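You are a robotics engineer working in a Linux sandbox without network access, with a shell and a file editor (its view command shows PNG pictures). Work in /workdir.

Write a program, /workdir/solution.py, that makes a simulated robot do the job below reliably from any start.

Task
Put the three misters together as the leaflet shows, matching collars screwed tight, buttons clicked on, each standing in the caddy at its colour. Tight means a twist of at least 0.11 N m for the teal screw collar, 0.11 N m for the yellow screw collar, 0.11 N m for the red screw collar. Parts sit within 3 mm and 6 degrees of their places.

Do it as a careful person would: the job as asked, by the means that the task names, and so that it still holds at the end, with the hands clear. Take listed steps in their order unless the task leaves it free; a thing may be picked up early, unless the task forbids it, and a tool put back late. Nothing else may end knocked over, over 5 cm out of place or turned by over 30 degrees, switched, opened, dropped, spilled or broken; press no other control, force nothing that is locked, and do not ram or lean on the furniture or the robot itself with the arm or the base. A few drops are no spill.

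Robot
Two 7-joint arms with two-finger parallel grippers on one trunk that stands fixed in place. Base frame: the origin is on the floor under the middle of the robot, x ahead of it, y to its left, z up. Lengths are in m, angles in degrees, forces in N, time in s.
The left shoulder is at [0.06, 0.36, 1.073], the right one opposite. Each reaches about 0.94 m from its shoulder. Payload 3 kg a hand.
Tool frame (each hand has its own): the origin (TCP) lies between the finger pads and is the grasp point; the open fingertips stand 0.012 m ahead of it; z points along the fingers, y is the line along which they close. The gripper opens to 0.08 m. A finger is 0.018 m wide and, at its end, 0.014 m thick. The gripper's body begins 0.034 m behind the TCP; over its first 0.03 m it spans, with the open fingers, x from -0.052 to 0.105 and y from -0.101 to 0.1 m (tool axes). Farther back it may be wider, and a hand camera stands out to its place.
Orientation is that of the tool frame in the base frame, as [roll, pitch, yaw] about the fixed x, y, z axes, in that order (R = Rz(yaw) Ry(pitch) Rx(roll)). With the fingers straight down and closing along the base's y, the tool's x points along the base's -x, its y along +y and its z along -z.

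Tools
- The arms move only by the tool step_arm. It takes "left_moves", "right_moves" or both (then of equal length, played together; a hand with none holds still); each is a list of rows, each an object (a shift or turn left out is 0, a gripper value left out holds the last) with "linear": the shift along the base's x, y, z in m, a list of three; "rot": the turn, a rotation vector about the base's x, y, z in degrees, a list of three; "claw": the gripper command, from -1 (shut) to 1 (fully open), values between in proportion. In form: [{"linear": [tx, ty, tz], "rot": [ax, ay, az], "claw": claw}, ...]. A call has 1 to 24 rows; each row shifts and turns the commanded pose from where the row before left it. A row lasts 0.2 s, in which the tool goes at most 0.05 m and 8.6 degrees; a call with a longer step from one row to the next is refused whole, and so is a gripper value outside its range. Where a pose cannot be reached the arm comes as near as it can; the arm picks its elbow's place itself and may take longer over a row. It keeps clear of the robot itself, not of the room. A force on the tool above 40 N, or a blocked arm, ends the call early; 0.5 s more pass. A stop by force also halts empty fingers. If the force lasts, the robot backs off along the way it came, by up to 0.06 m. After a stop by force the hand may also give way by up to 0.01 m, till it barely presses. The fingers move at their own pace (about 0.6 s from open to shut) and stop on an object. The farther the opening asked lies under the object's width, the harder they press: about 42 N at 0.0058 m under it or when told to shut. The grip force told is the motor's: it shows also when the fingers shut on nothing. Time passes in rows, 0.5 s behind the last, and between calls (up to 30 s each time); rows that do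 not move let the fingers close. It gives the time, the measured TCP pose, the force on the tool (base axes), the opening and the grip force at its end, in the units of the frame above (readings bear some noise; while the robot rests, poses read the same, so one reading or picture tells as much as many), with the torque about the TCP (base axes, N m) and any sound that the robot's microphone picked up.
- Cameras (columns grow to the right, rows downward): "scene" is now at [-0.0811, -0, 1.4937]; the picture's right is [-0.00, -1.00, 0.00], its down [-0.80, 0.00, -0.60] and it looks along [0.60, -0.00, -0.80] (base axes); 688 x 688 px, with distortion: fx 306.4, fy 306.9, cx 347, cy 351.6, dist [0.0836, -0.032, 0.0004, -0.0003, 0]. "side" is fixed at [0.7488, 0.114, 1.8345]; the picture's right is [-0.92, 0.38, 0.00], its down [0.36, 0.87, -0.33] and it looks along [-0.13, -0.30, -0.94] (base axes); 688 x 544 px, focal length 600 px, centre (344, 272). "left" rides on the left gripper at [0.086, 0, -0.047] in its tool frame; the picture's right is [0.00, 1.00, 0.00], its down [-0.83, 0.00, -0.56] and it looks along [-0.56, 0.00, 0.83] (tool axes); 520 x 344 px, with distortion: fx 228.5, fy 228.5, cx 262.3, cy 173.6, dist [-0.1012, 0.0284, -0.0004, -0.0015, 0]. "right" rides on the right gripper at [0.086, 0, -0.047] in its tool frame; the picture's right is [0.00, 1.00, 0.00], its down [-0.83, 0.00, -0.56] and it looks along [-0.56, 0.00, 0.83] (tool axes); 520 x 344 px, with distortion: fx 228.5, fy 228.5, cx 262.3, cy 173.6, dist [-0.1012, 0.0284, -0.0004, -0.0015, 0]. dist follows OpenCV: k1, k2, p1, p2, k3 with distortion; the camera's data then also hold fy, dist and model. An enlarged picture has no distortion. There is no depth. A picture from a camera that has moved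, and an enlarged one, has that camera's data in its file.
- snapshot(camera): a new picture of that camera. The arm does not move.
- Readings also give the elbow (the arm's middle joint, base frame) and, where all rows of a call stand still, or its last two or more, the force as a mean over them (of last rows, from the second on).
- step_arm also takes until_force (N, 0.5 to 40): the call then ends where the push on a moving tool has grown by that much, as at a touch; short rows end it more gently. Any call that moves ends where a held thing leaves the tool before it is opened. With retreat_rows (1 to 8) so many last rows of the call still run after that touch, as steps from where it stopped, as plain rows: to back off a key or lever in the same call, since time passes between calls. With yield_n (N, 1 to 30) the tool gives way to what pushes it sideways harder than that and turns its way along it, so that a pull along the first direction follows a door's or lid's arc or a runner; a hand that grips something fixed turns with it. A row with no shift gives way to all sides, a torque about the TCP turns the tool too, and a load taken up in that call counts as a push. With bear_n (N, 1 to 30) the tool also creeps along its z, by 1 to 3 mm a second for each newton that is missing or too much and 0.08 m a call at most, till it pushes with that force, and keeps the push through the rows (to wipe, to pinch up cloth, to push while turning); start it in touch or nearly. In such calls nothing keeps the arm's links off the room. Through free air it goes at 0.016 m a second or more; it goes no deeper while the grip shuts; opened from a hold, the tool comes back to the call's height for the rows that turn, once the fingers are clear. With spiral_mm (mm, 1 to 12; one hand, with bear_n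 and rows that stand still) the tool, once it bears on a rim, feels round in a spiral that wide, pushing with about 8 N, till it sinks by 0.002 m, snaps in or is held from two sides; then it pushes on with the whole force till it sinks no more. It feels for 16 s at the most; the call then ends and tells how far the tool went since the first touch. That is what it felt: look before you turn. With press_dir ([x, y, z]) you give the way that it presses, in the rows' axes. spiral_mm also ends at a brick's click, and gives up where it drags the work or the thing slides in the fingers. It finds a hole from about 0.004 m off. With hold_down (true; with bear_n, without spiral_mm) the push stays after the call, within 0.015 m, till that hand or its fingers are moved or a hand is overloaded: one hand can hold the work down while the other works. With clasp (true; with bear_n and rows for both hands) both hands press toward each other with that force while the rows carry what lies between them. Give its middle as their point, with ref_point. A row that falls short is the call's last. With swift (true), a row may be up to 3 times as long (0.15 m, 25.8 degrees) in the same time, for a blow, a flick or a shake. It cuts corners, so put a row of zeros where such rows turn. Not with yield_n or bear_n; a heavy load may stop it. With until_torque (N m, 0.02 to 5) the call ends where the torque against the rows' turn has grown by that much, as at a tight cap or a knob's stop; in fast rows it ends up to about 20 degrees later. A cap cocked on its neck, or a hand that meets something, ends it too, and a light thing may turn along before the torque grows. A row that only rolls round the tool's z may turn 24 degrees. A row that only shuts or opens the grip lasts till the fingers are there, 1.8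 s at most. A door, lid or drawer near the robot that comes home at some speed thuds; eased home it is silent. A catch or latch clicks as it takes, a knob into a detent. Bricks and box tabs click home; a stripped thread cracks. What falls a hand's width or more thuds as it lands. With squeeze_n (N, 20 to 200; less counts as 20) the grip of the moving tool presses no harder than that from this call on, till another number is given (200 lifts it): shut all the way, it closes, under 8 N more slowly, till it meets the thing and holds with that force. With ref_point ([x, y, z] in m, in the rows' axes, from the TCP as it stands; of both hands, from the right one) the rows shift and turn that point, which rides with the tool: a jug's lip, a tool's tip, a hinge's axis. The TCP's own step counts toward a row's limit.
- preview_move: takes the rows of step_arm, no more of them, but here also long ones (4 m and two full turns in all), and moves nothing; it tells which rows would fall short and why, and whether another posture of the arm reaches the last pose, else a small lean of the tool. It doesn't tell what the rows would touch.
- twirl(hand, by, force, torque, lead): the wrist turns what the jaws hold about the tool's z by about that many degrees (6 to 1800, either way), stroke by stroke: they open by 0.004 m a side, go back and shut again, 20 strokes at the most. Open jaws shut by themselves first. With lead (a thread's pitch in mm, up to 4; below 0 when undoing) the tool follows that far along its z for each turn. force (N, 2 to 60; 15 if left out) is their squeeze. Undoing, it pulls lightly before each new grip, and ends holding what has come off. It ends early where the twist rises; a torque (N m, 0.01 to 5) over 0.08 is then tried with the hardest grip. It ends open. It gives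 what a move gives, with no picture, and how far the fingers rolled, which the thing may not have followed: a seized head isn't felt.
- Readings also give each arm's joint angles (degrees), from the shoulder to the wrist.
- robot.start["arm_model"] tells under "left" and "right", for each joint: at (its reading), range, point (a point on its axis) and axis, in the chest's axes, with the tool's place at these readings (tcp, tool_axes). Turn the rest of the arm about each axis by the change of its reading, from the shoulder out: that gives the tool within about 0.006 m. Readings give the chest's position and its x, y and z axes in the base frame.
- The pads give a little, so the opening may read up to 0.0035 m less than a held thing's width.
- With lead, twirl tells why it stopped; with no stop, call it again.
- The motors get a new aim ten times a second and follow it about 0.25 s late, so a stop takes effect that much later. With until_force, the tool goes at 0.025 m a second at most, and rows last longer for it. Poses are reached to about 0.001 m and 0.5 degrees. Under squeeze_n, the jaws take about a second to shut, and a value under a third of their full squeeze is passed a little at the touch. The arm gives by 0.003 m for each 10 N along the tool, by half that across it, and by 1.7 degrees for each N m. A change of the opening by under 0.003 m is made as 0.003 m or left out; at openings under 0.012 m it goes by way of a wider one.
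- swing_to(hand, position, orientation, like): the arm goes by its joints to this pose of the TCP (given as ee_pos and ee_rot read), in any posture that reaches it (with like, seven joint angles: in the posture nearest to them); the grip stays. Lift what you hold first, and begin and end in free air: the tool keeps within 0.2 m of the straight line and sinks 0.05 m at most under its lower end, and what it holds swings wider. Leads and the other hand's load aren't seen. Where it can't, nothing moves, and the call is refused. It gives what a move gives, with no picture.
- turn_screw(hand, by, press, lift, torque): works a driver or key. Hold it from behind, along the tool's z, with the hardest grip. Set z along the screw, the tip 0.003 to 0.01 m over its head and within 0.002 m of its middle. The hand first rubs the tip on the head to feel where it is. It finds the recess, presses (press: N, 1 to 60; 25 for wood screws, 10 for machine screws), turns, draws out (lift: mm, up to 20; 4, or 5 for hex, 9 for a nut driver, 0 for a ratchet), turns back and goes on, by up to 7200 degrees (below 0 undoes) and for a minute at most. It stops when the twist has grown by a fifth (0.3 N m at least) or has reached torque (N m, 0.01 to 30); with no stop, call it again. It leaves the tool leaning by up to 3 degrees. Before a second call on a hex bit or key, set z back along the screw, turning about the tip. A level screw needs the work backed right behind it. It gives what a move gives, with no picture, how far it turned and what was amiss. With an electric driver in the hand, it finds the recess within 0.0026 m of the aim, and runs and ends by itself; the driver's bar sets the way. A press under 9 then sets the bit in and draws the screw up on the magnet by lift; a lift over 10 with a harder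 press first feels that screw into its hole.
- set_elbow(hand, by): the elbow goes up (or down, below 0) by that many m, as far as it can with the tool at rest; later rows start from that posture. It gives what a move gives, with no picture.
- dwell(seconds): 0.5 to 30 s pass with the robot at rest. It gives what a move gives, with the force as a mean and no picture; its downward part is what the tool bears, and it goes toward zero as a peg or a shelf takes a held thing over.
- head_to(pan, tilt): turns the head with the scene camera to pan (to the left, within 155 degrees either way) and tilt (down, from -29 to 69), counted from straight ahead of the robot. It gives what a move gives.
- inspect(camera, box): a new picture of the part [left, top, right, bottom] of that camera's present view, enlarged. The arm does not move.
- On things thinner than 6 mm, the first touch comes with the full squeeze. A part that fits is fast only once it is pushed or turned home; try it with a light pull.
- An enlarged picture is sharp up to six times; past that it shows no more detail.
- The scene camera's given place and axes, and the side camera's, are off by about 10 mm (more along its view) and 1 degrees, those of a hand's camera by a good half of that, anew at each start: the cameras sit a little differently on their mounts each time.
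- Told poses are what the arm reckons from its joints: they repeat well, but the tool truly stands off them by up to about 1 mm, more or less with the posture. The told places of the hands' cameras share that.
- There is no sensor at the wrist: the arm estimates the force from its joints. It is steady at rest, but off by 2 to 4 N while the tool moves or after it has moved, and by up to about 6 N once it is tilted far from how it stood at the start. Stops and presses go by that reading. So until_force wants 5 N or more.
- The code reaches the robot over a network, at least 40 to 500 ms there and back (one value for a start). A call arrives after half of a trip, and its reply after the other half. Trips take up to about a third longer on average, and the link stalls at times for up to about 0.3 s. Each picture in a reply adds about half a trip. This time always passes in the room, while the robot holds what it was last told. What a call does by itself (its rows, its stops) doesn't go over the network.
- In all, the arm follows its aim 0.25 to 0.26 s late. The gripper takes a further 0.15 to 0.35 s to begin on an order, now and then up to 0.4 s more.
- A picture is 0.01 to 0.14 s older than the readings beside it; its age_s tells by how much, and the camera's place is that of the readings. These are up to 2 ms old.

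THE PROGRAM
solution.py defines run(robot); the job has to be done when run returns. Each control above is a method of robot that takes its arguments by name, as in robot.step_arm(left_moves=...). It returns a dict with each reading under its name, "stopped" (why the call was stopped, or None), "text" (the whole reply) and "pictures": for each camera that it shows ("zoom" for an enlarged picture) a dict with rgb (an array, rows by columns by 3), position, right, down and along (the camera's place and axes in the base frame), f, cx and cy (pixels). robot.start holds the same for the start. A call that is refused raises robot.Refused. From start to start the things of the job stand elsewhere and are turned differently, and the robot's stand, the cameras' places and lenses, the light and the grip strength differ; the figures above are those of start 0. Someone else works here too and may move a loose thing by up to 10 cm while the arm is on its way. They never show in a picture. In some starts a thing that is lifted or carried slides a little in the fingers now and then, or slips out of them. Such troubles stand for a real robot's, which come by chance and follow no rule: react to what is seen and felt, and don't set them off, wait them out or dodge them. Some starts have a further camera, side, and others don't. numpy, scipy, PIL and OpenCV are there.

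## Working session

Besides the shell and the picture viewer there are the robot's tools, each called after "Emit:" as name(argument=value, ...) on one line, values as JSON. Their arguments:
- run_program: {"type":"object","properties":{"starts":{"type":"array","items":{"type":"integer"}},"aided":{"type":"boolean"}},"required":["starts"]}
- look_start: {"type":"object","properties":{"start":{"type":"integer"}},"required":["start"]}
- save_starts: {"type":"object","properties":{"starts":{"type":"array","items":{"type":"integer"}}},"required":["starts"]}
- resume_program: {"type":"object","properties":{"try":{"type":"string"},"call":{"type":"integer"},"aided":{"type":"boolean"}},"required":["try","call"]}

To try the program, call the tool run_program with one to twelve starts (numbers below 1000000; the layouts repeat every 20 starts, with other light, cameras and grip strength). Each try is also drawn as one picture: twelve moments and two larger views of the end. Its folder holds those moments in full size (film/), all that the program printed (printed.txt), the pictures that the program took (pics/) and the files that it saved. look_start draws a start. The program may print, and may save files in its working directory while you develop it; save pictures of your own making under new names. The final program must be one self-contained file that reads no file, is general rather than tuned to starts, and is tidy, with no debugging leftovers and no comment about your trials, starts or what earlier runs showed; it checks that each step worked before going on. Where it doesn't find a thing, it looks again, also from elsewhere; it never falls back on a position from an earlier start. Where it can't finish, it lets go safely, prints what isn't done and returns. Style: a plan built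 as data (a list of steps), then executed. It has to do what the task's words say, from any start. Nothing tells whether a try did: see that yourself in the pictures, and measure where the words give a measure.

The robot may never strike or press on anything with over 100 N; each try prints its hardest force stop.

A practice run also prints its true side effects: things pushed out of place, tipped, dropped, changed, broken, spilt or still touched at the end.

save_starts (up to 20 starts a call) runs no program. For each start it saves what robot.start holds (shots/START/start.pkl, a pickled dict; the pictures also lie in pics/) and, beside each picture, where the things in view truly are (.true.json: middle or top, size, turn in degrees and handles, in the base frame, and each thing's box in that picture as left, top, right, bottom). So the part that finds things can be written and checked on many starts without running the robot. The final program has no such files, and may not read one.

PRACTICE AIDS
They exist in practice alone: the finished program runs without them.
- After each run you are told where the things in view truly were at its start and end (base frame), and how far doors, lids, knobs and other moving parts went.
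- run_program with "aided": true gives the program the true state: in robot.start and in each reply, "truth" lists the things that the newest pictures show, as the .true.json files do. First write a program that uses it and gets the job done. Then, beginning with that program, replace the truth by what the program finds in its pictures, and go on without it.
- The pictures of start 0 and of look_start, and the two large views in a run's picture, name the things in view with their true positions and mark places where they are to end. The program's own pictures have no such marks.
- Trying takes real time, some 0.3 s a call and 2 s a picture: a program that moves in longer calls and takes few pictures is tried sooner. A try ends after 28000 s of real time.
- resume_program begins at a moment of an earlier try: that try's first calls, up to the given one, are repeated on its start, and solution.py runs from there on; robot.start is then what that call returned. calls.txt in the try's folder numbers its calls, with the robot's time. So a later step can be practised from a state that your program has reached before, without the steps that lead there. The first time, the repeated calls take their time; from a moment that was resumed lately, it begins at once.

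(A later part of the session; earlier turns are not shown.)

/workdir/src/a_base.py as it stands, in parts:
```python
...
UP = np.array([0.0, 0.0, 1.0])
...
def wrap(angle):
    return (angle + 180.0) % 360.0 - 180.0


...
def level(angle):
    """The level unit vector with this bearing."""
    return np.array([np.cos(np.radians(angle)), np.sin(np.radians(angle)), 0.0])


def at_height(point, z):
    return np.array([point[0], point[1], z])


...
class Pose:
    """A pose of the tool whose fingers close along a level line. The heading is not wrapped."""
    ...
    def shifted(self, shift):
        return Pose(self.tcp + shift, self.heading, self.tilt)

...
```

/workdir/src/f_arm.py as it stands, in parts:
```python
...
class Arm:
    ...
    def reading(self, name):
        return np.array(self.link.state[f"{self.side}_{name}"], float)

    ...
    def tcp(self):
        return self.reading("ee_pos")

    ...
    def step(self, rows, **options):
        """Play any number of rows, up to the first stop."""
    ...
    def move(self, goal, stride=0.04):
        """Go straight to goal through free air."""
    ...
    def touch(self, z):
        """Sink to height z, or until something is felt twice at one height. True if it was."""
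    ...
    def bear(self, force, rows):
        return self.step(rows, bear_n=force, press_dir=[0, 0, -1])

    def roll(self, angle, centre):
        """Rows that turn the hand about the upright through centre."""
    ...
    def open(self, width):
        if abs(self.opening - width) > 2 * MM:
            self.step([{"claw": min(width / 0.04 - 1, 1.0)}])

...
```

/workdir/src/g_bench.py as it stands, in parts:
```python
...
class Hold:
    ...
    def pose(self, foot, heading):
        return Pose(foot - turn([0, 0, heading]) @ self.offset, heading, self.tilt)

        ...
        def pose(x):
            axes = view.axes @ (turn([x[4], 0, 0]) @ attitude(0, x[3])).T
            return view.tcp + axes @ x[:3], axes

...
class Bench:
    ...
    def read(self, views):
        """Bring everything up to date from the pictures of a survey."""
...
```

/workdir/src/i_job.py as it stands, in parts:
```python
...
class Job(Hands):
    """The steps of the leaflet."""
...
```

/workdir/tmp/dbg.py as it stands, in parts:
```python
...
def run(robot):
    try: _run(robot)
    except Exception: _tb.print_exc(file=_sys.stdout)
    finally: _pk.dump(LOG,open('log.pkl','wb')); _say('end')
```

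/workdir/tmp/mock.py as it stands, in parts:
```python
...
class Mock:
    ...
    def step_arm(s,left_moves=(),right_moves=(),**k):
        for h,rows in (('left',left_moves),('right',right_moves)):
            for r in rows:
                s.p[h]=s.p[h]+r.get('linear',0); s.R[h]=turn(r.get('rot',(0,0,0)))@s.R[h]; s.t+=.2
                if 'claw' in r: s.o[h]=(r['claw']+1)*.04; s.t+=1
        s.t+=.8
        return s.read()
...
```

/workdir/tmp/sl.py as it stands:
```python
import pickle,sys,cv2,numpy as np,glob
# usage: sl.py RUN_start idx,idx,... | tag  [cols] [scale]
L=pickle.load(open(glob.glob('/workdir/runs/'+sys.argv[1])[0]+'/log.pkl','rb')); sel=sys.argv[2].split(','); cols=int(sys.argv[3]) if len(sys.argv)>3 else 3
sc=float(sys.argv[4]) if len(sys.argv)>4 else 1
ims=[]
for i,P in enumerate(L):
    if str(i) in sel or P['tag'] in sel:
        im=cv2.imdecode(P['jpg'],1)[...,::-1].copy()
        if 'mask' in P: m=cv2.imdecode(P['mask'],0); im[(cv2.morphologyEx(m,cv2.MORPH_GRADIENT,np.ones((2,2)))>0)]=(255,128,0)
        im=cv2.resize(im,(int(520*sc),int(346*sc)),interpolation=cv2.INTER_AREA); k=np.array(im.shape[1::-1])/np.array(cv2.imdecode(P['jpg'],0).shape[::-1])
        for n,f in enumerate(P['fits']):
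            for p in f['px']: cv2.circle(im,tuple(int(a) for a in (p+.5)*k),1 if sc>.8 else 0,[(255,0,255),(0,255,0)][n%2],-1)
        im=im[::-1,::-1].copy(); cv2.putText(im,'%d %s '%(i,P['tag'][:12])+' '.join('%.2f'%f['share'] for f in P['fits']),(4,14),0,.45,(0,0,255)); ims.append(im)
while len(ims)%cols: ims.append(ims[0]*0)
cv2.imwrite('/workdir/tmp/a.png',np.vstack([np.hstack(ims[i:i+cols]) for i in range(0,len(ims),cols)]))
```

```bash
cd /workdir && sed -n '20,34p;70,78p;88,112p' runs/020_start39/printed.txt | cut -c1-200 | grep -v paint; sed -n '110,128p' runs/020_start31/printed.txt | cut -c1-200;  sed -n '130,137p' runs/020_start24/printed.txt | cut -c1-200; sed -n '18,24p' runs/020_start23/printed.txt | cut -c1-200; awk '$2>612 && $2<632' runs/020_start24/calls.txt | tr '\n' ';'
```

```text
   99.2 == stand the teal bottle in the caddy
   99.2 pick the teal mister's bottle right 97 0
  115.7   #19 BOTTLE 0.94 [712.7 -86.1 800. ] shift [ 0.2 -1.1 -0. ] true teal mister bottle d [0.3 0.1] z [0.8, 0.899] tilt 0
  126.3   grip right 21.2 [ -0.2   0.  -97.9] F 25
  130.7 STOP step_arm stopped in row 3 (right hand): the held thing left the tool; the commanded pose is now the measured one
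stand the teal bottle in the caddy: the right arm was stopped: stopped in row 3 (right hand): the held thing left the tool; the commanded pose is now the measured one
  130.7 LOST ["the teal mister's bottle"] [('right', array([662.7,   6.6, 946.3]), 0.0), ('left', array([ 350.5,  500.9, 1220.2]), 79.9)]
        teal mister bottle [697. -57. 849.] [0.8, 0.899] 0
        yellow mister bottle [766. -32. 849.] [0.8, 0.899] 0
        red mister bottle [ 637. -112.  849.] [0.8, 0.899] 0
  205.9 read caddy [626.9  86.4 304.3] stand (array([0.5, 0.2, 0.8]), 48.0) leaflet (array([ 889.4, -384.4,  800. ]), np.float64(-44.0)) bare 862
         the teal mister's bottle [700.  -57.5 800. ] true teal mister bottle d [-3.   0.5]
         the yellow mister's bottle [765. -30. 800.] true yellow mister bottle d [ 1. -2.]
         the red mister's bottle [ 635.  -112.5  800. ] true red mister bottle d [2.  0.5]
  351.2 == put a pump into the teal bottle
  351.2 pick the teal mister's pump right 96 0
  357.6   #45 PUMP 0.99 [456.3 135.6 900. ] shift [-1.1  1.5 -0. ] true spray pump d [0.7 0.4] z [0.81, 0.924] tilt 0
  366.8   grip right 11.2 [ -0.   -0.  -15.2] F 25
  368.5 STOP step_arm stopped in row 5 (right hand): the held thing left the tool; the commanded pose is now the measured one
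put a pump into the teal bottle: the right arm was stopped: stopped in row 5 (right hand): the held thing left the tool; the commanded pose is now the measured one
  368.5 LOST ["the teal mister's pump"] [('right', array([456. , 135.4, 988.3]), 0.0), ('left', array([ 350. ,  500.7, 1220.8]), 32.8)]
        spray pump [457. 135. 867.] [0.81, 0.924] 0
        spray pump [488. 168. 867.] [0.81, 0.924] 0
         the yellow mister's button [582.5   2.5 800. ] true spray button d [-0.5 -1.5]
         the red mister's button [450.  35. 800.] true spray button d [-0. -1.]
  439.1 pick the teal mister's pump left -74 0
  450.3   #59 PUMP 0.96 [456.6 136.2 900. ] shift [-0.7  2.1 -0. ] true spray pump d [ 0.4 -1.2] z [0.81, 0.924] tilt 0
  462.0   grip left 10.8 [  0.    0.  -15.9] F 25
  467.4   #60 hold pump 0.59 [  0.    0.  -15.9] d [ 0.2  0.2 -0.1] dtilt -0.2 z 1013.7 true spray pump d [-0.  -1.1] z [0.924, 1.038] tilt 0
  469.5   #61 NECK 0.65 [590.4 141.2 808. ] shift [-0.7  1.   0. ] true teal mister bottle d [ 0.6 -1.2] z [0.808, 0.907] tilt 0
  487.7   lower True h -77 [ 0.8 -0.2  0. ] [0.2 0.  1.6]
  492.1   #62 NECK 0.76 [590.8 141.1 808. ] shift [-0.2  0.9  0. ] true teal mister bottle d [ 0.2 -1.1] z [0.808, 0.907] tilt 0
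  492.1   #62 PUMP 1.00 [591.1 141.  907. ] shift [-0.   0.7  0. ] true spray pump d [-0.1 -1. ] z [0.817, 0.931] tilt 0
  492.1 == put a pump into the yellow bottle
  492.1 pick the yellow mister's pump left -69 0
  496.0   #63 PUMP 0.97 [487.1 169.  899.9] shift [-0.4  1.5 -0.1] true spray pump d [ 0.9 -1. ] z [0.81, 0.924] tilt 0
  509.5   grip left 11.2 [ -0.   -0.  -14.8] F 25
  518.7   #64 hold pump 0.50 [ -0.   -0.  -14.8] d [0. 0. 0.] dtilt 0.0 z 1014.6 true spray pump d [-0.1 -1.5] z [0.924, 1.039] tilt 1
put a pump into the yellow bottle: the yellow mister's pump does not sit in the fingers as it should
  525.2   #65 hold pump 0.71 [ -0.   -0.  -14.8] d [-0.3 -0.1  0.2] dtilt -1.6 z 1005.5 true spray pump d [-0.5 -0.6] z [0.915, 1.03] tilt 1
  544.4   lower True h -79 [ 0.4 -0.6  0.1] [ 0.1 -1.   0.7]
  619.5 read caddy [627.2  85.6 304. ] stand (array([0.5, 0.2, 0.8]), 48.0) leaflet (array([ 889.4, -384.4,  800. ]), np.float64(-44.0)) bare 981
         the yellow mister's pump [487.5 167.5 900. ] true spray pump d [0.5 0.5]
         the red mister's pump [517.6 200.9 900. ] true spray pump d [1.4 0.1]
         the teal mister's collar [ 812.5 -102.5  800. ] true teal screw collar d [ 0.5 -1.5]
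         the yellow mister's collar [ 675.  -187.5  800. ] true yellow screw collar d [1.  0.5]
         the red mister's collar [ 750. -165.  800.] true red screw collar d [ 1. -1.]
         the teal mister's button [560.  -77.5 800. ] true spray button d [-0.   0.5]
  727.8   #66 COLLAR 0.76 [ 747.4 -147.6  800.1] shift [-0.1 -0.1  0.1] true yellow screw collar d [0.6 0.6] z [0.8, 0.817] tilt 0
  727.8      paint 0.67
  741.9   grip right 27.7 [ -0.2  -0.  -15.3] F 33
  744.5 STOP step_arm stopped in row 1 (right hand): the held thing left the tool; the commanded pose is now the measured one
start the yellow collar on its thread: the right arm was stopped: stopped in row 1 (right hand): the held thing left the tool; the commanded pose is now the measured one
  744.5 LOST ["the yellow mister's collar"] [('right', array([ 747. , -147.7,  853.2]), 0.0), ('left', array([ 350.4,  498.5, 1220.2]), 79.8)]
        teal screw collar [625. 155. 903.] [0.895, 0.912] 0
        yellow screw collar [ 747. -147.  808.] [0.8, 0.817] 0
        red screw collar [ 827. -120.  808.] [0.8, 0.817] 0
  813.3 read caddy [662.4 100.9 305.2] stand (array([0.5, 0.2, 0.8]), 42.0) leaflet (array([ 938.8, -400.6,  800. ]), np.float64(-40.0)) bare 808
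         the yellow mister's collar [ 745.  -147.5  800. ] true yellow screw collar d [2.  0.5]
         the red mister's collar [ 825. -120.  800.] true red screw collar d [ 2. -0.]
         the teal mister's button [555. -25. 800.] true spray button d [-0. -0.]
         the yellow mister's button [640.  -62.5 800. ] true spray button d [-0.   1.5]
         the red mister's button [617.5  22.5 800. ] true spray button d [ 1.5 -1.5]
  813.3 pick the yellow mister's collar right -27 0
  830.8   #80 COLLAR 0.77 [ 746.6 -147.8  800.1] shift [ 1.6 -0.3  0.1] true yellow screw collar d [0.4 0.8] z [0.8, 0.817] tilt 0
  830.8      paint 0.75
  841.5   grip right 28.3 [ -0.2  -0.  -15.4] F 32
  884.9   #73 hold mister 0.56 [   0.8    1.  -102.7] d [ 0.3 -0.4 -0.6] dtilt 0.7 z 851.5 true yellow mister bottle d [ 0.3 -2.3] z [0.847, 0.946] tilt 1
  886.6   #74 caddy 0.88 shift [-1.1  1.8 -0.2]
  897.3   lower False h -66 [ 0.1 -0.1  4.1] [-0.9  0.4 -0.9]
  902.3   #75 hold mister 0.64 [   1.2    0.6 -103.3] d [ 0.2 -0.  -0.9] dtilt 0.5 z 851.8 true yellow mister bottle d [ 1.2 -1. ] z [0.848, 0.948] tilt 1
  904.2   #76 caddy 0.96 shift [0.1 0.1 0.2]
  913.5   lower True h -16 [0.6 0.4 3.3] [-1.7 -0.8  1.4]
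  917.9   #77 CAPPED 0.71 [657.9 129.4 895.1] shift [-0.   0.6  0.1] true spray pump d [ 1.1 -0.4] z [0.817, 0.931] tilt 0
  917.9 == start the red collar on its thread
         the red mister's button [457.5 -22.5 800. ] true spray button d [-0.5 -0.5]
   99.2 == bring out small parts that would be shut in
   99.2 pick the yellow mister's button left -109 0
  135.9   #19 BUTTON 0.96 [523.5 -92.6 800. ] shift [ 1.  -0.1 -0. ] true spray button d [-0.5 -0.4] z [0.8, 0.815] tilt 0
  135.9      paint 0.97
  152.5   grip left 15.1 [  0.3  -0.  -13.7] F 27
  162.1 STOP step_arm stopped in row 1 (left hand): the force on the tool passed its limit at 42 N (the readings are from after the stop); the commanded pose is now the measured one
388 615.3 s step_arm;389 616.8 s step_arm;390 618.9 s step_arm;391 619.9 s step_arm;392 621.5 s step_arm;393 621.8 s snapshot;394 623.1 s step_arm;395 624.3 s step_arm;396 625.5 s step_arm;397 626.7 s step_arm;398 627.9 s step_arm;399 629.0 s step_arm;400 630.4 s step_arm;401 631.6 s step_arm;
```

```bash
cd /workdir && python tmp/sl.py 020_start23 11,14,15 3 0.8 && cp tmp/a.png tmp/b.png && python - <<'EOF'
import subprocess,cv2,numpy as np
ims=[cv2.imread('tmp/b.png')]
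subprocess.run('python tmp/sl.py 020_start24 72,73,75 3 0.8'.split()); ims.append(cv2.imread('tmp/a.png'))
subprocess.run('python tmp/sl.py 020_start39 60,64,65 3 0.8'.split()); ims.append(cv2.imread('tmp/a.png'))
cv2.imwrite('tmp/a.png',np.vstack(ims))
EOF
ls runs/020_start34/film
```

```text
00_0s.png
01_42s.png
02_80s.png
03_116s.png
04_164s.png
05_228s.png
06_285s.png
07_394s.png
08_559s.png
09_731s.png
10_817s.png
11_921s.png
```

View /workdir/tmp/a.png

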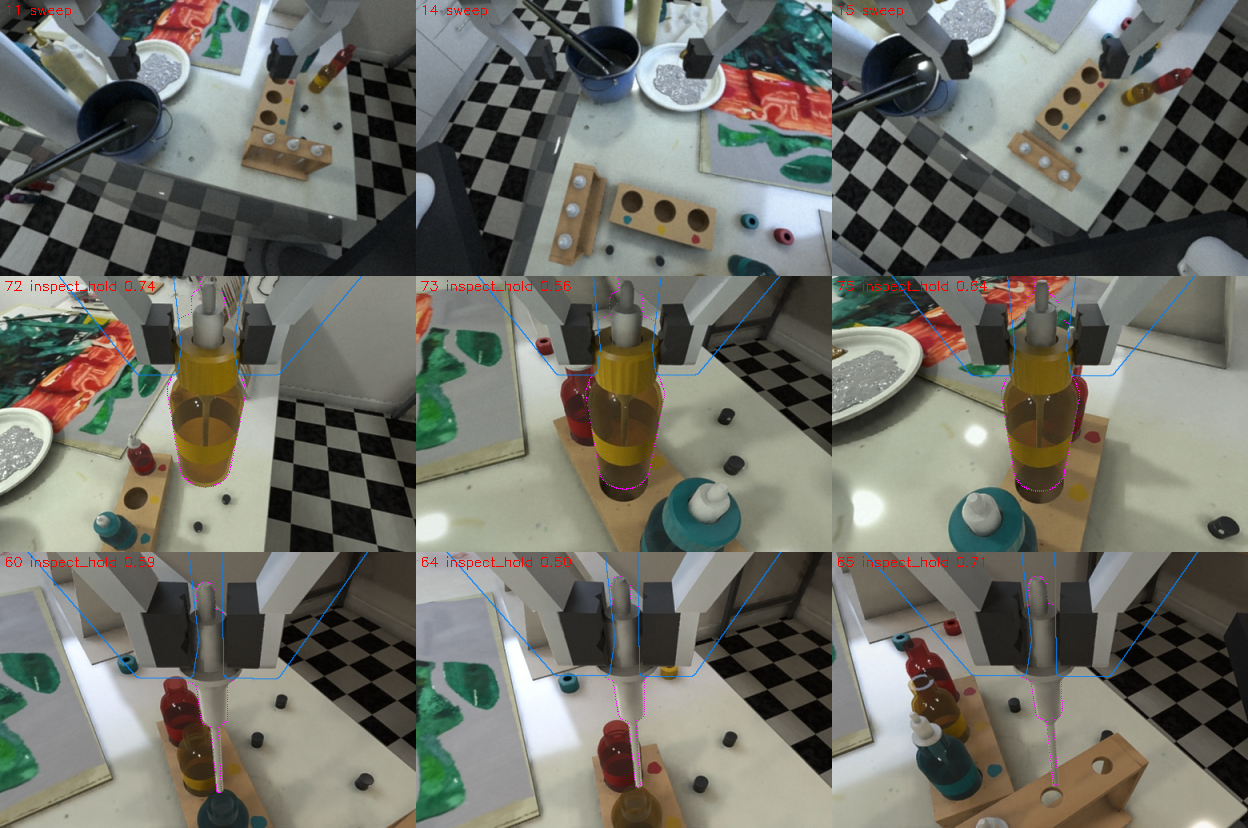

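View /workdir/runs/020_start34/film.png

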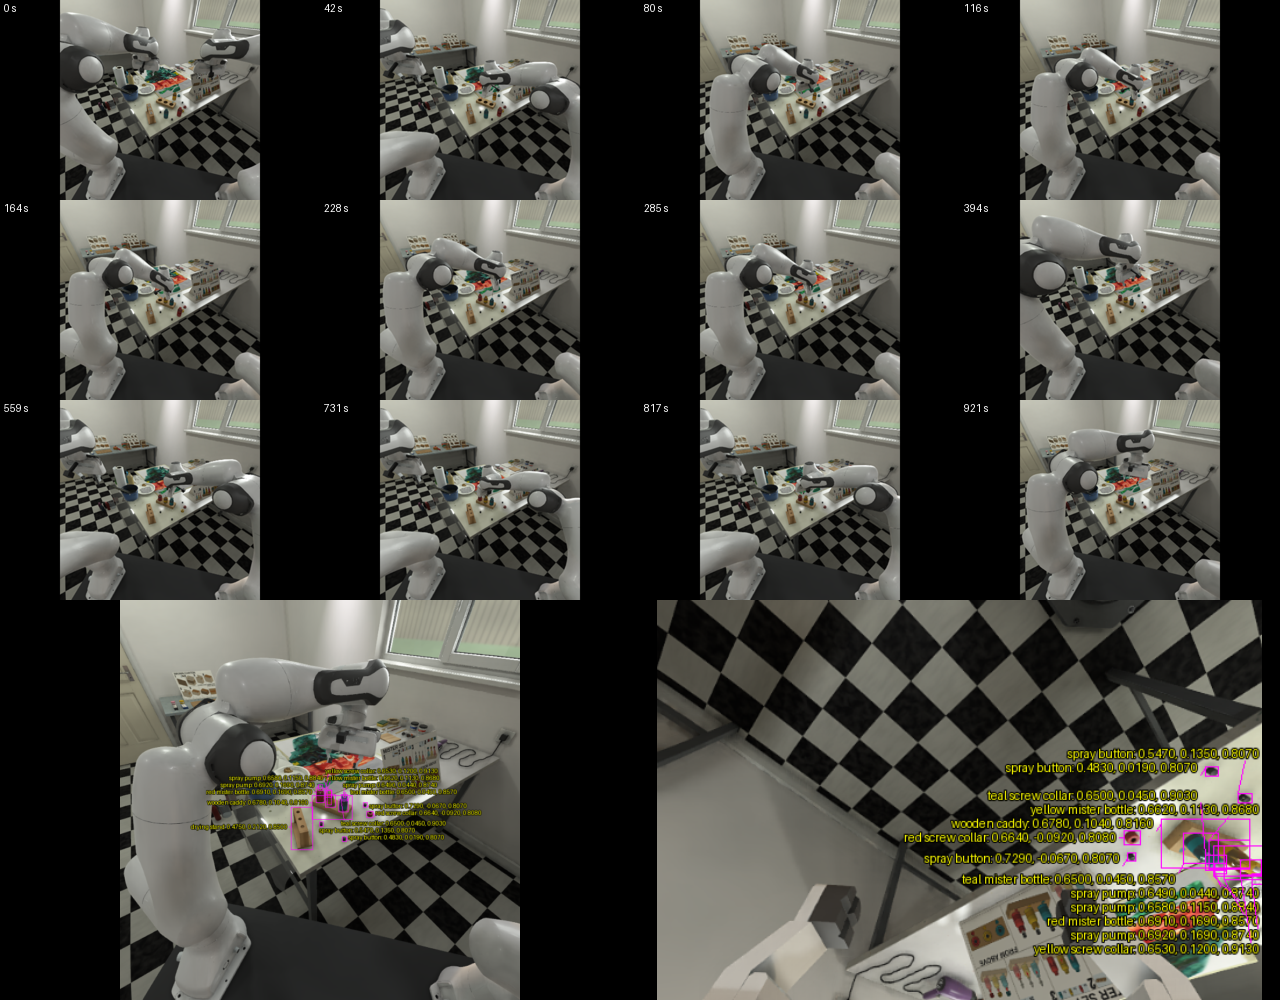

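```bash
cd /workdir && cat > solution.py <<'EOF'
import numpy as np
def run(robot):
    S=[robot.start]; out=open('log.txt','w')
    a='left' if S[0]['left_opening']<S[0]['right_opening'] else 'right'; h='left' if a=='right' else 'right'
    def T(r): return np.array([r[a+'_ft_torque'][2],-r[h+'_ft_torque'][2]])
    def f(t): return '%4d %4d'%tuple(np.round(t*100))
    def rel():
        t=robot.snapshot(camera=h).get('truth') or []
        y={x['name'].split()[-1]:x.get('yaw') for x in t if x['name'].startswith('teal') and x['name'].split()[-1] in('bottle','collar')}
        return (y['collar']-y['bottle']+180)%360-180 if len(y)==2 else None
    def st(side,rows): return robot.step_arm(**{side+'_moves':rows})
    def cycle(angles,wait=0):
        for an in angles: r=st(a,[{'rot':[0,0,an]}])
        t1=T(r); s=''
        if wait: t2=T(robot.dwell(seconds=wait)); s='wait '+f(t2-t1); t1=t2
        t3=T(st(h,[{'claw':.2}])); y=rel(); t4=T(st(h,[{'claw':-1}]))
        print(angles,'read',f(t1),s,'| drop',f(t1-t3),'| reshut',f(t4-t3),'rel',y,file=out,flush=True)
    print(rel(),S[0][a+'_grip_force'],file=out)
    cycle([0]); cycle([-2]); cycle([-2],1); cycle([-4]); cycle([-4],2); cycle([-2]*4); cycle([-8]); cycle([-8,-8],1)
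    for i in range(12): cycle([4])
    for i in range(18): cycle([-4])
    cycle([-8,-8]); cycle([-8,-8])
EOF
```

```text
(no output)
```

Emit:
resume_program(try="020_start24", call=392, aided=true)

```text
start 24: the program ran to its end; ended at 780 s after 170 calls; force stops 0; side effects: ms teal is still touched; ms teal collar is still touched; picture: runs/021_start24/film.png
truly, at the start (base frame, m): wooden caddy middle [0.654, 0.12, 0.816], turned -36.0 degrees; teal mister bottle middle [0.679, -0.059, 0.849], turned -48.0 degrees; spray pump middle [0.491, 0.173, 0.867], turned -45.0 degrees; yellow mister bottle middle [0.791, 0.009, 0.849], turned 164.0 degrees; spray pump middle [0.523, 0.205, 0.867], turned -45.0 degrees; red mister bottle middle [0.644, -0.12, 0.849], turned 159.0 degrees; spray pump middle [0.555, 0.237, 0.867], turned -45.0 degrees; teal screw collar middle [0.719, -0.129, 0.808], turned -120.0 degrees; spray button middle [0.439, 0.09, 0.807], turned 131.0 degrees; yellow screw collar middle [0.689, -0.197, 0.808], turned 64.0 degrees; spray button middle [0.564, 0.055, 0.807], turned -106.0 degrees; red screw collar middle [0.885, -0.063, 0.808], turned -32.0 degrees; spray button middle [0.582, -0.016, 0.807], turned -162.0 degrees; drying stand middle [0.523, 0.205, 0.85], turned 45.0 degrees; pail's wire loop middle [0.68, 0.387, 0.898], turned to -0.0 degrees (shut 0.0, open 85.0); wide wash brush middle [0.708, 0.502, 0.901], turned -55.0 degrees
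truly, at the end (base frame, m): wooden caddy middle [0.654, 0.121, 0.816], turned -36.0 degrees; teal mister bottle middle [0.55, -0.05, 1.095], turned -1.0 degrees; spray pump middle [0.551, -0.051, 1.111], turned -11.0 degrees; yellow mister bottle middle [0.659, 0.128, 0.857], turned 139.0 degrees; spray pump middle [0.659, 0.128, 0.874], turned -58.0 degrees; red mister bottle middle [0.711, 0.089, 0.857], turned 176.0 degrees; spray pump middle [0.712, 0.089, 0.874], turned -54.0 degrees; teal screw collar middle [0.551, -0.051, 1.141], turned 38.0 degrees; spray button middle [0.439, 0.09, 0.807], turned 131.0 degrees; yellow screw collar middle [0.689, -0.197, 0.808], turned 64.0 degrees; spray button middle [0.564, 0.055, 0.807], turned -106.0 degrees; red screw collar middle [0.885, -0.063, 0.808], turned -32.0 degrees; spray button middle [0.582, -0.016, 0.807], turned -162.0 degrees; drying stand middle [0.523, 0.205, 0.85], turned 45.0 degrees
truly, parts that move: pail's wire loop turns from 0 (shut) to 85 (open) degrees: -0 at the start, -0 to -0 on the way, -0 at the end
```

```bash
cd /workdir; cat runs/021_start24/log.txt
```

```text
47.0 19.8
[0] read  -14  -35  | drop   -1    1 | reshut    2    3 rel 47.0
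[-2] read    8  -22  | drop   13   20 | reshut   -2   -1 rel 47.0
[-2] read   -8  -38 wait  -10  -12 | drop    1   -1 | reshut    1   -3 rel 47.0
[-4] read    8  -34  | drop    5    3 | reshut    0   -1 rel 46.0
[-4] read    8  -24 wait   -8   -7 | drop   16   15 | reshut   -2   -6 rel 45.0
[-2, -2, -2, -2] read   11  -18  | drop   17   24 | reshut   -6   -7 rel 41.0
[-8] read   26  -23  | drop   28   23 | reshut   -3   -3 rel 40.0
[-8, -8] read   15  -43 wait   -2   -3 | drop   11   11 | reshut   -9   -7 rel 39.0
[4] read  -20  -79  | drop  -16  -21 | reshut    7   -4 rel 40.0
[4] read  -30  -69  | drop  -17  -16 | reshut    8    1 rel 40.0
[4] read  -16  -57  | drop   -8   -8 | reshut    9    6 rel 41.0
[4] read  -36  -70  | drop  -24  -19 | reshut  -12   -3 rel 41.0
[4] read  -25  -74  | drop  -17  -22 | reshut   -5  -16 rel 44.0
[4] read  -28  -60  | drop   -6  -18 | reshut    0    6 rel 49.0
[4] read   -1  -38  | drop    2   -2 | reshut    2   -1 rel 53.0
[4] read   -9  -34  | drop   10   -7 | reshut    1    1 rel 57.0
[4] read   -8  -28  | drop    2   -2 | reshut   -2    2 rel 61.0
[4] read  -12  -22  | drop   -3   -3 | reshut   -1    0 rel 65.0
[4] read   -8  -21  | drop   -4   -6 | reshut    1   -2 rel 69.0
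[4] read  -15  -18  | drop   -3   -4 | reshut   -1   -1 rel 73.0
[-4] read  -15  -24  | drop   -7   -2 | reshut   -2   -1 rel 69.0
[-4] read   -7  -21  | drop   -1   -1 | reshut    1    3 rel 65.0
[-4] read  -14  -20  | drop    1   -3 | reshut    1    2 rel 61.0
[-4] read   -5  -18  | drop   -2   -3 | reshut    0   -1 rel 57.0
[-4] read  -11  -13  | drop    4    8 | reshut    0   -5 rel 53.0
[-4] read    4  -16  | drop    6    8 | reshut   -2   -6 rel 49.0
[-4] read   24  -13  | drop   27   18 | reshut    0    1 rel 46.0
[-4] read   26    9  | drop   46   40 | reshut    5   -6 rel 42.0
[-4] read   39    2  | drop   47   39 | reshut   -2   -3 rel 40.0
[-4] read   28   -1  | drop   34   32 | reshut    3   -2 rel 40.0
[-4] read   27   -5  | drop   31   32 | reshut   -1    8 rel 40.0
[-4] read   17  -11  | drop   10   32 | reshut    6    4 rel 39.0
[-4] read   21  -25  | drop   29   17 | reshut    3    5 rel 40.0
[-4] read   23  -22  | drop   31   17 | reshut    3    2 rel 40.0
[-4] read    6  -24  | drop   -3    2 | reshut    3    3 rel 39.0
[-4] read    7  -17  | drop   18    9 | reshut   -1   -3 rel 40.0
[-4] read   13   -6  | drop   16   25 | reshut   -3   -9 rel 40.0
[-4] read   32  -13  | drop   40   43 | reshut   -1    1 rel 39.0
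[-8, -8] read   18  -30  | drop   20   10 | reshut   -5    1 rel 39.0
[-8, -8] read   30  -12  | drop   36   31 | reshut    0    0 rel 39.0
```

```bash
cd /workdir && cat src/*.py > solution.py && cat >> solution.py <<'EOF'

def run(robot):
    out=open('log.txt','w'); job=Job(robot); arm,helper=job.arms[::-1]
    def P(*a): print(*a,file=out,flush=True)
    def truth(side):
        t=robot.snapshot(camera=side).get('truth') or []
        return {x['name'].split()[-1]:x for x in t if x['name'].startswith('teal')}
    def rel():
        y=truth('left')
        try: return 'rel %d bottle %d'%(wrap(y['collar']['yaw']-y['bottle']['yaw']),y['bottle']['yaw'])
        except KeyError: return '?'
    for a in job.arms: a.heading=a.pose.heading
    for i in range(4): arm.step([{'rot':[0,0,7]}])
    helper.open(.08); p=helper.pose
    helper.move(p.shifted(-.15*level(p.heading))); helper.move(Pose(np.array([.55,-.35,1.15]),p.heading,30.)); helper.move(helper.rest)
    y=truth('left'); c=np.array(y['collar']['centre']); off=arm.tcp-at_height(c,y['bottle']['foot_top_z'][0]); P(off,rel())
    goal=np.array([.606,.166,.808])+off*(0,0,1)
    arm.move(Pose(at_height(goal,1.12),-130.)); arm.move(Pose(goal+.04*UP,-130.)); y=truth('left'); e=np.array([.606,.166,0])-at_height(y['bottle']['centre'],0); P(e)
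    arm.step([{'linear':e.tolist()}]); arm.touch(goal[2]-.005); P(arm.tcp[2]-goal[2],truth('left')['bottle']['foot_top_z']); z0=arm.tcp[2]
    def T(): return round(arm.reading('ft_torque')[2]*100)
    def F(): return round(arm.reading('wrist_force')[2])
    def regrip(h=60.):
        arm.open(.04); arm.move(Pose(at_height(arm.tcp,z0+.001),h)); arm.step([{'linear':[0,0,z0-arm.tcp[2]]}]); arm.step([{'claw':-1}])
    regrip()
    arm.bear(3,[{}]*4); arm.bear(3,arm.roll(-40,arm.tcp)); P('3N',rel())
    for force in (8,14,18,22,26):
        regrip()
        res=[]
        for k in range(4):
            arm.bear(force,[{}]*5); arm.bear(force,[{'rot':[0,0,-4]}]*3); a=(T(),F())
            arm.bear(1,[{}]*5); arm.bear(1,[{'rot':[0,0,-4]}]*3); b=(T(),F())
            res.append((a[0]-b[0],a[1],b[1]))
        P(force,'alternate',res,'dz %.1f'%((arm.tcp[2]-z0)*1e3),rel())
        for hd in (False,True,True):
            regrip()
            arm.bear(force,[{}]*5); arm.step([{'rot':[0,0,-4]}]*3,bear_n=force,press_dir=[0,0,-1],hold_down=hd); a=(T(),F()); z=arm.tcp[2]
            arm.open(.04); b=(T(),F())
            P('   drop',hd,a,b,a[0]-b[0],'dz %.1f %.1f'%((z-z0)*1e3,(arm.tcp[2]-z0)*1e3))
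        P('  ',rel())
EOF
```

```text
(no output)
```

Emit:
resume_program(try="020_start24", call=392, aided=true)

```text
start 24: the program crashed; ended at 638 s after 13 calls; force stops 1, the hardest at 58 N; side effects: ms teal is still touched; ms pump1 is still touched; picture: runs/022_start24/film.png
truly, at the start (base frame, m): wooden caddy middle [0.654, 0.12, 0.816], turned -36.0 degrees; teal mister bottle middle [0.679, -0.059, 0.849], turned -48.0 degrees; spray pump middle [0.491, 0.173, 0.867], turned -45.0 degrees; yellow mister bottle middle [0.791, 0.009, 0.849], turned 164.0 degrees; spray pump middle [0.523, 0.205, 0.867], turned -45.0 degrees; red mister bottle middle [0.644, -0.12, 0.849], turned 159.0 degrees; spray pump middle [0.555, 0.237, 0.867], turned -45.0 degrees; teal screw collar middle [0.719, -0.129, 0.808], turned -120.0 degrees; spray button middle [0.439, 0.09, 0.807], turned 131.0 degrees; yellow screw collar middle [0.689, -0.197, 0.808], turned 64.0 degrees; spray button middle [0.564, 0.055, 0.807], turned -106.0 degrees; red screw collar middle [0.885, -0.063, 0.808], turned -32.0 degrees; spray button middle [0.582, -0.016, 0.807], turned -162.0 degrees; drying stand middle [0.523, 0.205, 0.85], turned 45.0 degrees; pail's wire loop middle [0.68, 0.387, 0.898], turned to -0.0 degrees (shut 0.0, open 85.0); wide wash brush middle [0.708, 0.502, 0.901], turned -55.0 degrees
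truly, at the end (base frame, m): wooden caddy middle [0.654, 0.121, 0.816], turned -36.0 degrees; teal mister bottle middle [0.598, 0.145, 0.889], turned -40.0 degrees; spray pump middle [0.587, 0.132, 0.889], turned -40.0 degrees; yellow mister bottle middle [0.659, 0.127, 0.858], turned 139.0 degrees; spray pump middle [0.659, 0.127, 0.874], turned -58.0 degrees; red mister bottle middle [0.711, 0.089, 0.857], turned 176.0 degrees; spray pump middle [0.712, 0.089, 0.874], turned -54.0 degrees; teal screw collar middle [0.568, 0.11, 0.888], turned -41.0 degrees; spray button middle [0.439, 0.09, 0.807], turned 131.0 degrees; yellow screw collar middle [0.689, -0.197, 0.808], turned 64.0 degrees; spray button middle [0.564, 0.055, 0.807], turned -106.0 degrees; red screw collar middle [0.885, -0.063, 0.808], turned -32.0 degrees; spray button middle [0.582, -0.016, 0.807], turned -162.0 degrees; drying stand middle [0.523, 0.205, 0.85], turned 45.0 degrees; pail's wire loop middle [0.68, 0.387, 0.898], turned to -0.0 degrees (shut 0.0, open 85.0); water pail middle [0.744, 0.459, 0.856], turned 135.0 degrees
truly, parts that move: pail's wire loop turns from 0 (shut) to 85 (open) degrees: -0 at the start, -0 to -0 on the way, -0 at the end
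Traceback (most recent call last):
  File "solution.py", line 1752, in run
    arm.move(Pose(at_height(goal,1.12),-130.)); arm.move(Pose(goal+.04*UP,-130.)); y=truth('left'); e=np.array([.606,.166,0])-at_height(y['bottle']['centre'],0); P(e)
                                                ~~~~~~~~^^^^^^^^^^^^^^^^^^^^^^^^^
  File "solution.py", line 795, in move
    raise Trouble(f"the {self.side} arm was stopped: {stopped}")
<run_path>.Trouble: the left arm was stopped: stopped in row 1 (left hand): the force on the tool passed its limit at 58 N (the readings are from after the stop); the commanded pose is now the measured one
```

```bash
cd /workdir && sed -i "s/arm,helper=job.arms\[::-1\]/arm,helper=sorted(job.arms,key=lambda a:a.opening)/; s/truth('left')/truth(arm.side)/g; s/\[.55,-.35,1.15\]/[.55,.35,1.15]/; s/,-130\.)/,90.)/g; s/def regrip(h=60.)/def regrip(h=200.)/" solution.py && tail -32 solution.py | grep -n "90\.\|sorted\|200"| cut -c1-150
```

```text
11:    arm.move(Pose(at_height(goal,1.12),90.)); arm.move(Pose(goal+.04*UP,90.)); y=truth(arm.side); e=np.array([.606,.166,0])-at_height(y['bottle']['
15:    def regrip(h=200.):
```

Emit:
resume_program(try="020_start24", call=392, aided=true)

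```text
start 24: the program ran to its end; ended at 911 s after 232 calls; force stops 1, the hardest at 40 N; side effects: ms pump0 is still touched; picture: runs/023_start24/film.png
truly, at the start (base frame, m): wooden caddy middle [0.654, 0.12, 0.816], turned -36.0 degrees; teal mister bottle middle [0.679, -0.059, 0.849], turned -48.0 degrees; spray pump middle [0.491, 0.173, 0.867], turned -45.0 degrees; yellow mister bottle middle [0.791, 0.009, 0.849], turned 164.0 degrees; spray pump middle [0.523, 0.205, 0.867], turned -45.0 degrees; red mister bottle middle [0.644, -0.12, 0.849], turned 159.0 degrees; spray pump middle [0.555, 0.237, 0.867], turned -45.0 degrees; teal screw collar middle [0.719, -0.129, 0.808], turned -120.0 degrees; spray button middle [0.439, 0.09, 0.807], turned 131.0 degrees; yellow screw collar middle [0.689, -0.197, 0.808], turned 64.0 degrees; spray button middle [0.564, 0.055, 0.807], turned -106.0 degrees; red screw collar middle [0.885, -0.063, 0.808], turned -32.0 degrees; spray button middle [0.582, -0.016, 0.807], turned -162.0 degrees; drying stand middle [0.523, 0.205, 0.85], turned 45.0 degrees; pail's wire loop middle [0.68, 0.387, 0.898], turned to -0.0 degrees (shut 0.0, open 85.0); wide wash brush middle [0.708, 0.502, 0.901], turned -55.0 degrees
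truly, at the end (base frame, m): wooden caddy middle [0.655, 0.123, 0.816], turned -38.0 degrees; teal mister bottle middle [0.608, 0.17, 0.857], turned 173.0 degrees; spray pump middle [0.607, 0.17, 0.874], turned 163.0 degrees; yellow mister bottle middle [0.659, 0.13, 0.857], turned 138.0 degrees; spray pump middle [0.66, 0.13, 0.874], turned -59.0 degrees; red mister bottle middle [0.711, 0.09, 0.857], turned 175.0 degrees; spray pump middle [0.712, 0.09, 0.874], turned -55.0 degrees; teal screw collar middle [0.608, 0.171, 0.903], turned -144.0 degrees; spray button middle [0.439, 0.09, 0.807], turned 131.0 degrees; yellow screw collar middle [0.689, -0.197, 0.808], turned 64.0 degrees; spray button middle [0.564, 0.055, 0.807], turned -106.0 degrees; red screw collar middle [0.885, -0.063, 0.808], turned -32.0 degrees; spray button middle [0.582, -0.016, 0.807], turned -162.0 degrees; drying stand middle [0.523, 0.205, 0.85], turned 45.0 degrees; pail's wire loop middle [0.68, 0.387, 0.898], turned to -0.0 degrees (shut 0.0, open 85.0); water pail middle [0.744, 0.459, 0.856], turned 135.0 degrees
truly, parts that move: pail's wire loop turns from 0 (shut) to 85 (open) degrees: -0 at the start, -0 to -0 on the way, -0 at the end
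```

```bash
cd /workdir; cat runs/023_start24/log.txt
```

```text
[-0.0003  0.0004  0.1015] rel 76 bottle 19
[0.    0.001 0.   ]
0.0006000000000000449 [0.808, 0.907]
3N rel 52 bottle 35
8 alternate [(-13, 6, 2), (-4, 6, 1), (2, 7, -2), (9, 8, 2)] dz -0.8 rel 48 bottle -50
   drop False (1, 6) (-11, -2) 12 dz -0.3 -0.1
   drop True (-5, 7) (-1, -1) -4 dz -1.3 -6.8
   drop True (0, 7) (1, 1) -1 dz -0.8 -6.1
   rel 48 bottle -80
14 alternate [(8, 13, 0), (22, 13, 0), (-8, 14, 2), (-3, 15, 0)] dz -1.3 rel 47 bottle -173
   drop False (-1, 13) (-4, 1) 3 dz -1.4 -1.3
   drop True (-6, 11) (-1, 0) -5 dz -0.9 -10.0
   drop True (-12, 14) (-10, -1) -2 dz -1.3 -10.2
   rel 46 bottle 156
18 alternate [(9, 18, 0), (-1, 18, -2), (1, 16, 2), (10, 18, -1)] dz -3.6 rel 45 bottle 72
   drop False (-2, 17) (-16, 0) 14 dz -4.0 -3.9
   drop True (4, 19) (6, 0) -2 dz -1.2 -13.5
   drop True (-2, 17) (-1, 2) -1 dz -1.5 -13.3
   rel 45 bottle 39
22 alternate [(-3, 22, 0), (22, 19, 2), (23, 21, 2), (9, 20, 1)] dz -3.8 rel 44 bottle -48
   drop False (6, 18) (-2, -2) 8 dz -3.8 -4.0
   drop True (9, 22) (-7, 16) 16 dz -1.5 -4.5
   drop True (19, 23) (-1, 4) 20 dz -1.0 -13.7
   rel 43 bottle -79
26 alternate [(20, 27, 1), (20, 26, 2), (20, 26, 1), (12, 26, 1)] dz -3.8 rel 43 bottle -164
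   drop False (21, 24) (0, 0) 21 dz -3.6 -4.1
   drop True (1, 23) (-3, 8) 4 dz -4.3 -13.8
   drop True (15, 26) (-10, 8) 25 dz -1.4 -13.6
   rel 43 bottle 173
```

```bash
cd /workdir && python - <<'EOF'
s=open('solution.py').read()
i=s.index("    for force in (8,14,18,22,26):")
s=s[:i]+'''    for force in (1,8,14,20,24):
        for lim in (.2,.3):
            res=[]
            for k in range(8):
                if k%4==0: regrip(200.-40*(k//4))
                arm.bear(force,[{}]*5); h=arm.pose.heading
                r=arm.step([{'rot':[0,0,-3]}]*6,bear_n=force,press_dir=[0,0,-1],until_torque=lim)
                res.append('%d%s'%(h-arm.pose.heading,'*'*bool(r.get('stopped')))); last=r.get('stopped') or ''
                if last: keep=last
                arm.bear(1,[{}]*3)
            P(force,lim,res,'dz %.1f'%((arm.tcp[2]-z0)*1e3),rel())
    P(keep)
'''
open('solution.py','w').write(s)
EOF
```

```text
(no output)
```

Emit:
resume_program(try="020_start24", call=392, aided=true)

```text
start 24: the program ran to its end; ended at 1144 s after 355 calls; force stops 0; side effects: ms pump0 is still touched; ms teal collar is still touched; picture: runs/024_start24/film.png
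truly, at the start (base frame, m): wooden caddy middle [0.654, 0.12, 0.816], turned -36.0 degrees; teal mister bottle middle [0.679, -0.059, 0.849], turned -48.0 degrees; spray pump middle [0.491, 0.173, 0.867], turned -45.0 degrees; yellow mister bottle middle [0.791, 0.009, 0.849], turned 164.0 degrees; spray pump middle [0.523, 0.205, 0.867], turned -45.0 degrees; red mister bottle middle [0.644, -0.12, 0.849], turned 159.0 degrees; spray pump middle [0.555, 0.237, 0.867], turned -45.0 degrees; teal screw collar middle [0.719, -0.129, 0.808], turned -120.0 degrees; spray button middle [0.439, 0.09, 0.807], turned 131.0 degrees; yellow screw collar middle [0.689, -0.197, 0.808], turned 64.0 degrees; spray button middle [0.564, 0.055, 0.807], turned -106.0 degrees; red screw collar middle [0.885, -0.063, 0.808], turned -32.0 degrees; spray button middle [0.582, -0.016, 0.807], turned -162.0 degrees; drying stand middle [0.523, 0.205, 0.85], turned 45.0 degrees; pail's wire loop middle [0.68, 0.387, 0.898], turned to -0.0 degrees (shut 0.0, open 85.0); wide wash brush middle [0.708, 0.502, 0.901], turned -55.0 degrees
truly, at the end (base frame, m): wooden caddy middle [0.656, 0.128, 0.816], turned -41.0 degrees; teal mister bottle middle [0.611, 0.179, 0.858], turned 71.0 degrees; spray pump middle [0.61, 0.179, 0.875], turned 60.0 degrees; yellow mister bottle middle [0.662, 0.135, 0.857], turned 134.0 degrees; spray pump middle [0.661, 0.135, 0.874], turned -63.0 degrees; red mister bottle middle [0.711, 0.091, 0.857], turned 171.0 degrees; spray pump middle [0.711, 0.092, 0.874], turned -57.0 degrees; teal screw collar middle [0.61, 0.18, 0.904], turned 117.0 degrees; spray button middle [0.439, 0.09, 0.807], turned 131.0 degrees; yellow screw collar middle [0.689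, -0.197, 0.808], turned 64.0 degrees; spray button middle [0.564, 0.055, 0.807], turned -106.0 degrees; red screw collar middle [0.885, -0.063, 0.808], turned -32.0 degrees; spray button middle [0.582, -0.016, 0.807], turned -162.0 degrees; drying stand middle [0.523, 0.205, 0.85], turned 45.0 degrees; pail's wire loop middle [0.68, 0.387, 0.898], turned to -0.0 degrees (shut 0.0, open 85.0); water pail middle [0.744, 0.459, 0.856], turned 135.0 degrees
truly, parts that move: pail's wire loop turns from 0 (shut) to 85 (open) degrees: -0 at the start, -0 to -0 on the way, -0 at the end
```

```bash
cd /workdir; cat runs/024_start24/log.txt
```

```text
[-0.0003 -0.0005  0.1015] rel 76 bottle 19
[-0.001  0.     0.   ]
0.0006000000000000449 [0.808, 0.907]
3N rel 52 bottle 35
1 0.2 ['17', '18', '18', '17', '18', '17', '18', '17'] dz -0.7 rel 52 bottle -109
1 0.3 ['17', '17', '18', '18', '17', '18', '18', '17'] dz 0.3 rel 52 bottle 108
8 0.2 ['17', '13*', '17', '17', '17', '10*', '18', '18'] dz -0.9 rel 47 bottle -21
8 0.3 ['17', '17', '18', '17', '17', '17', '18', '17'] dz -1.1 rel 47 bottle -156
14 0.2 ['13*', '17', '18', '1*', '17', '17', '9*', '6*'] dz -1.0 rel 44 bottle 109
14 0.3 ['18', '17', '18', '18', '17', '17', '18', '17'] dz -0.8 rel 43 bottle -30
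20 0.2 ['18', '17', '12*', '3*', '3*', '6*', '7*', '17'] dz -4.0 rel 41 bottle -110
20 0.3 ['17', '17', '17', '11*', '17', '17', '17', '17'] dz -3.5 rel 40 bottle 125
24 0.2 ['17', '5*', '2*', '1*', '3*', '2*', '1*', '1*'] dz -7.0 rel 40 bottle 93
24 0.3 ['18', '17', '11*', '17', '17', '12*', '17', '3*'] dz -31.5 rel 46 bottle 71
stopped in row 3 (right hand): the torque grew by the amount asked; the commanded pose is now the measured one
```

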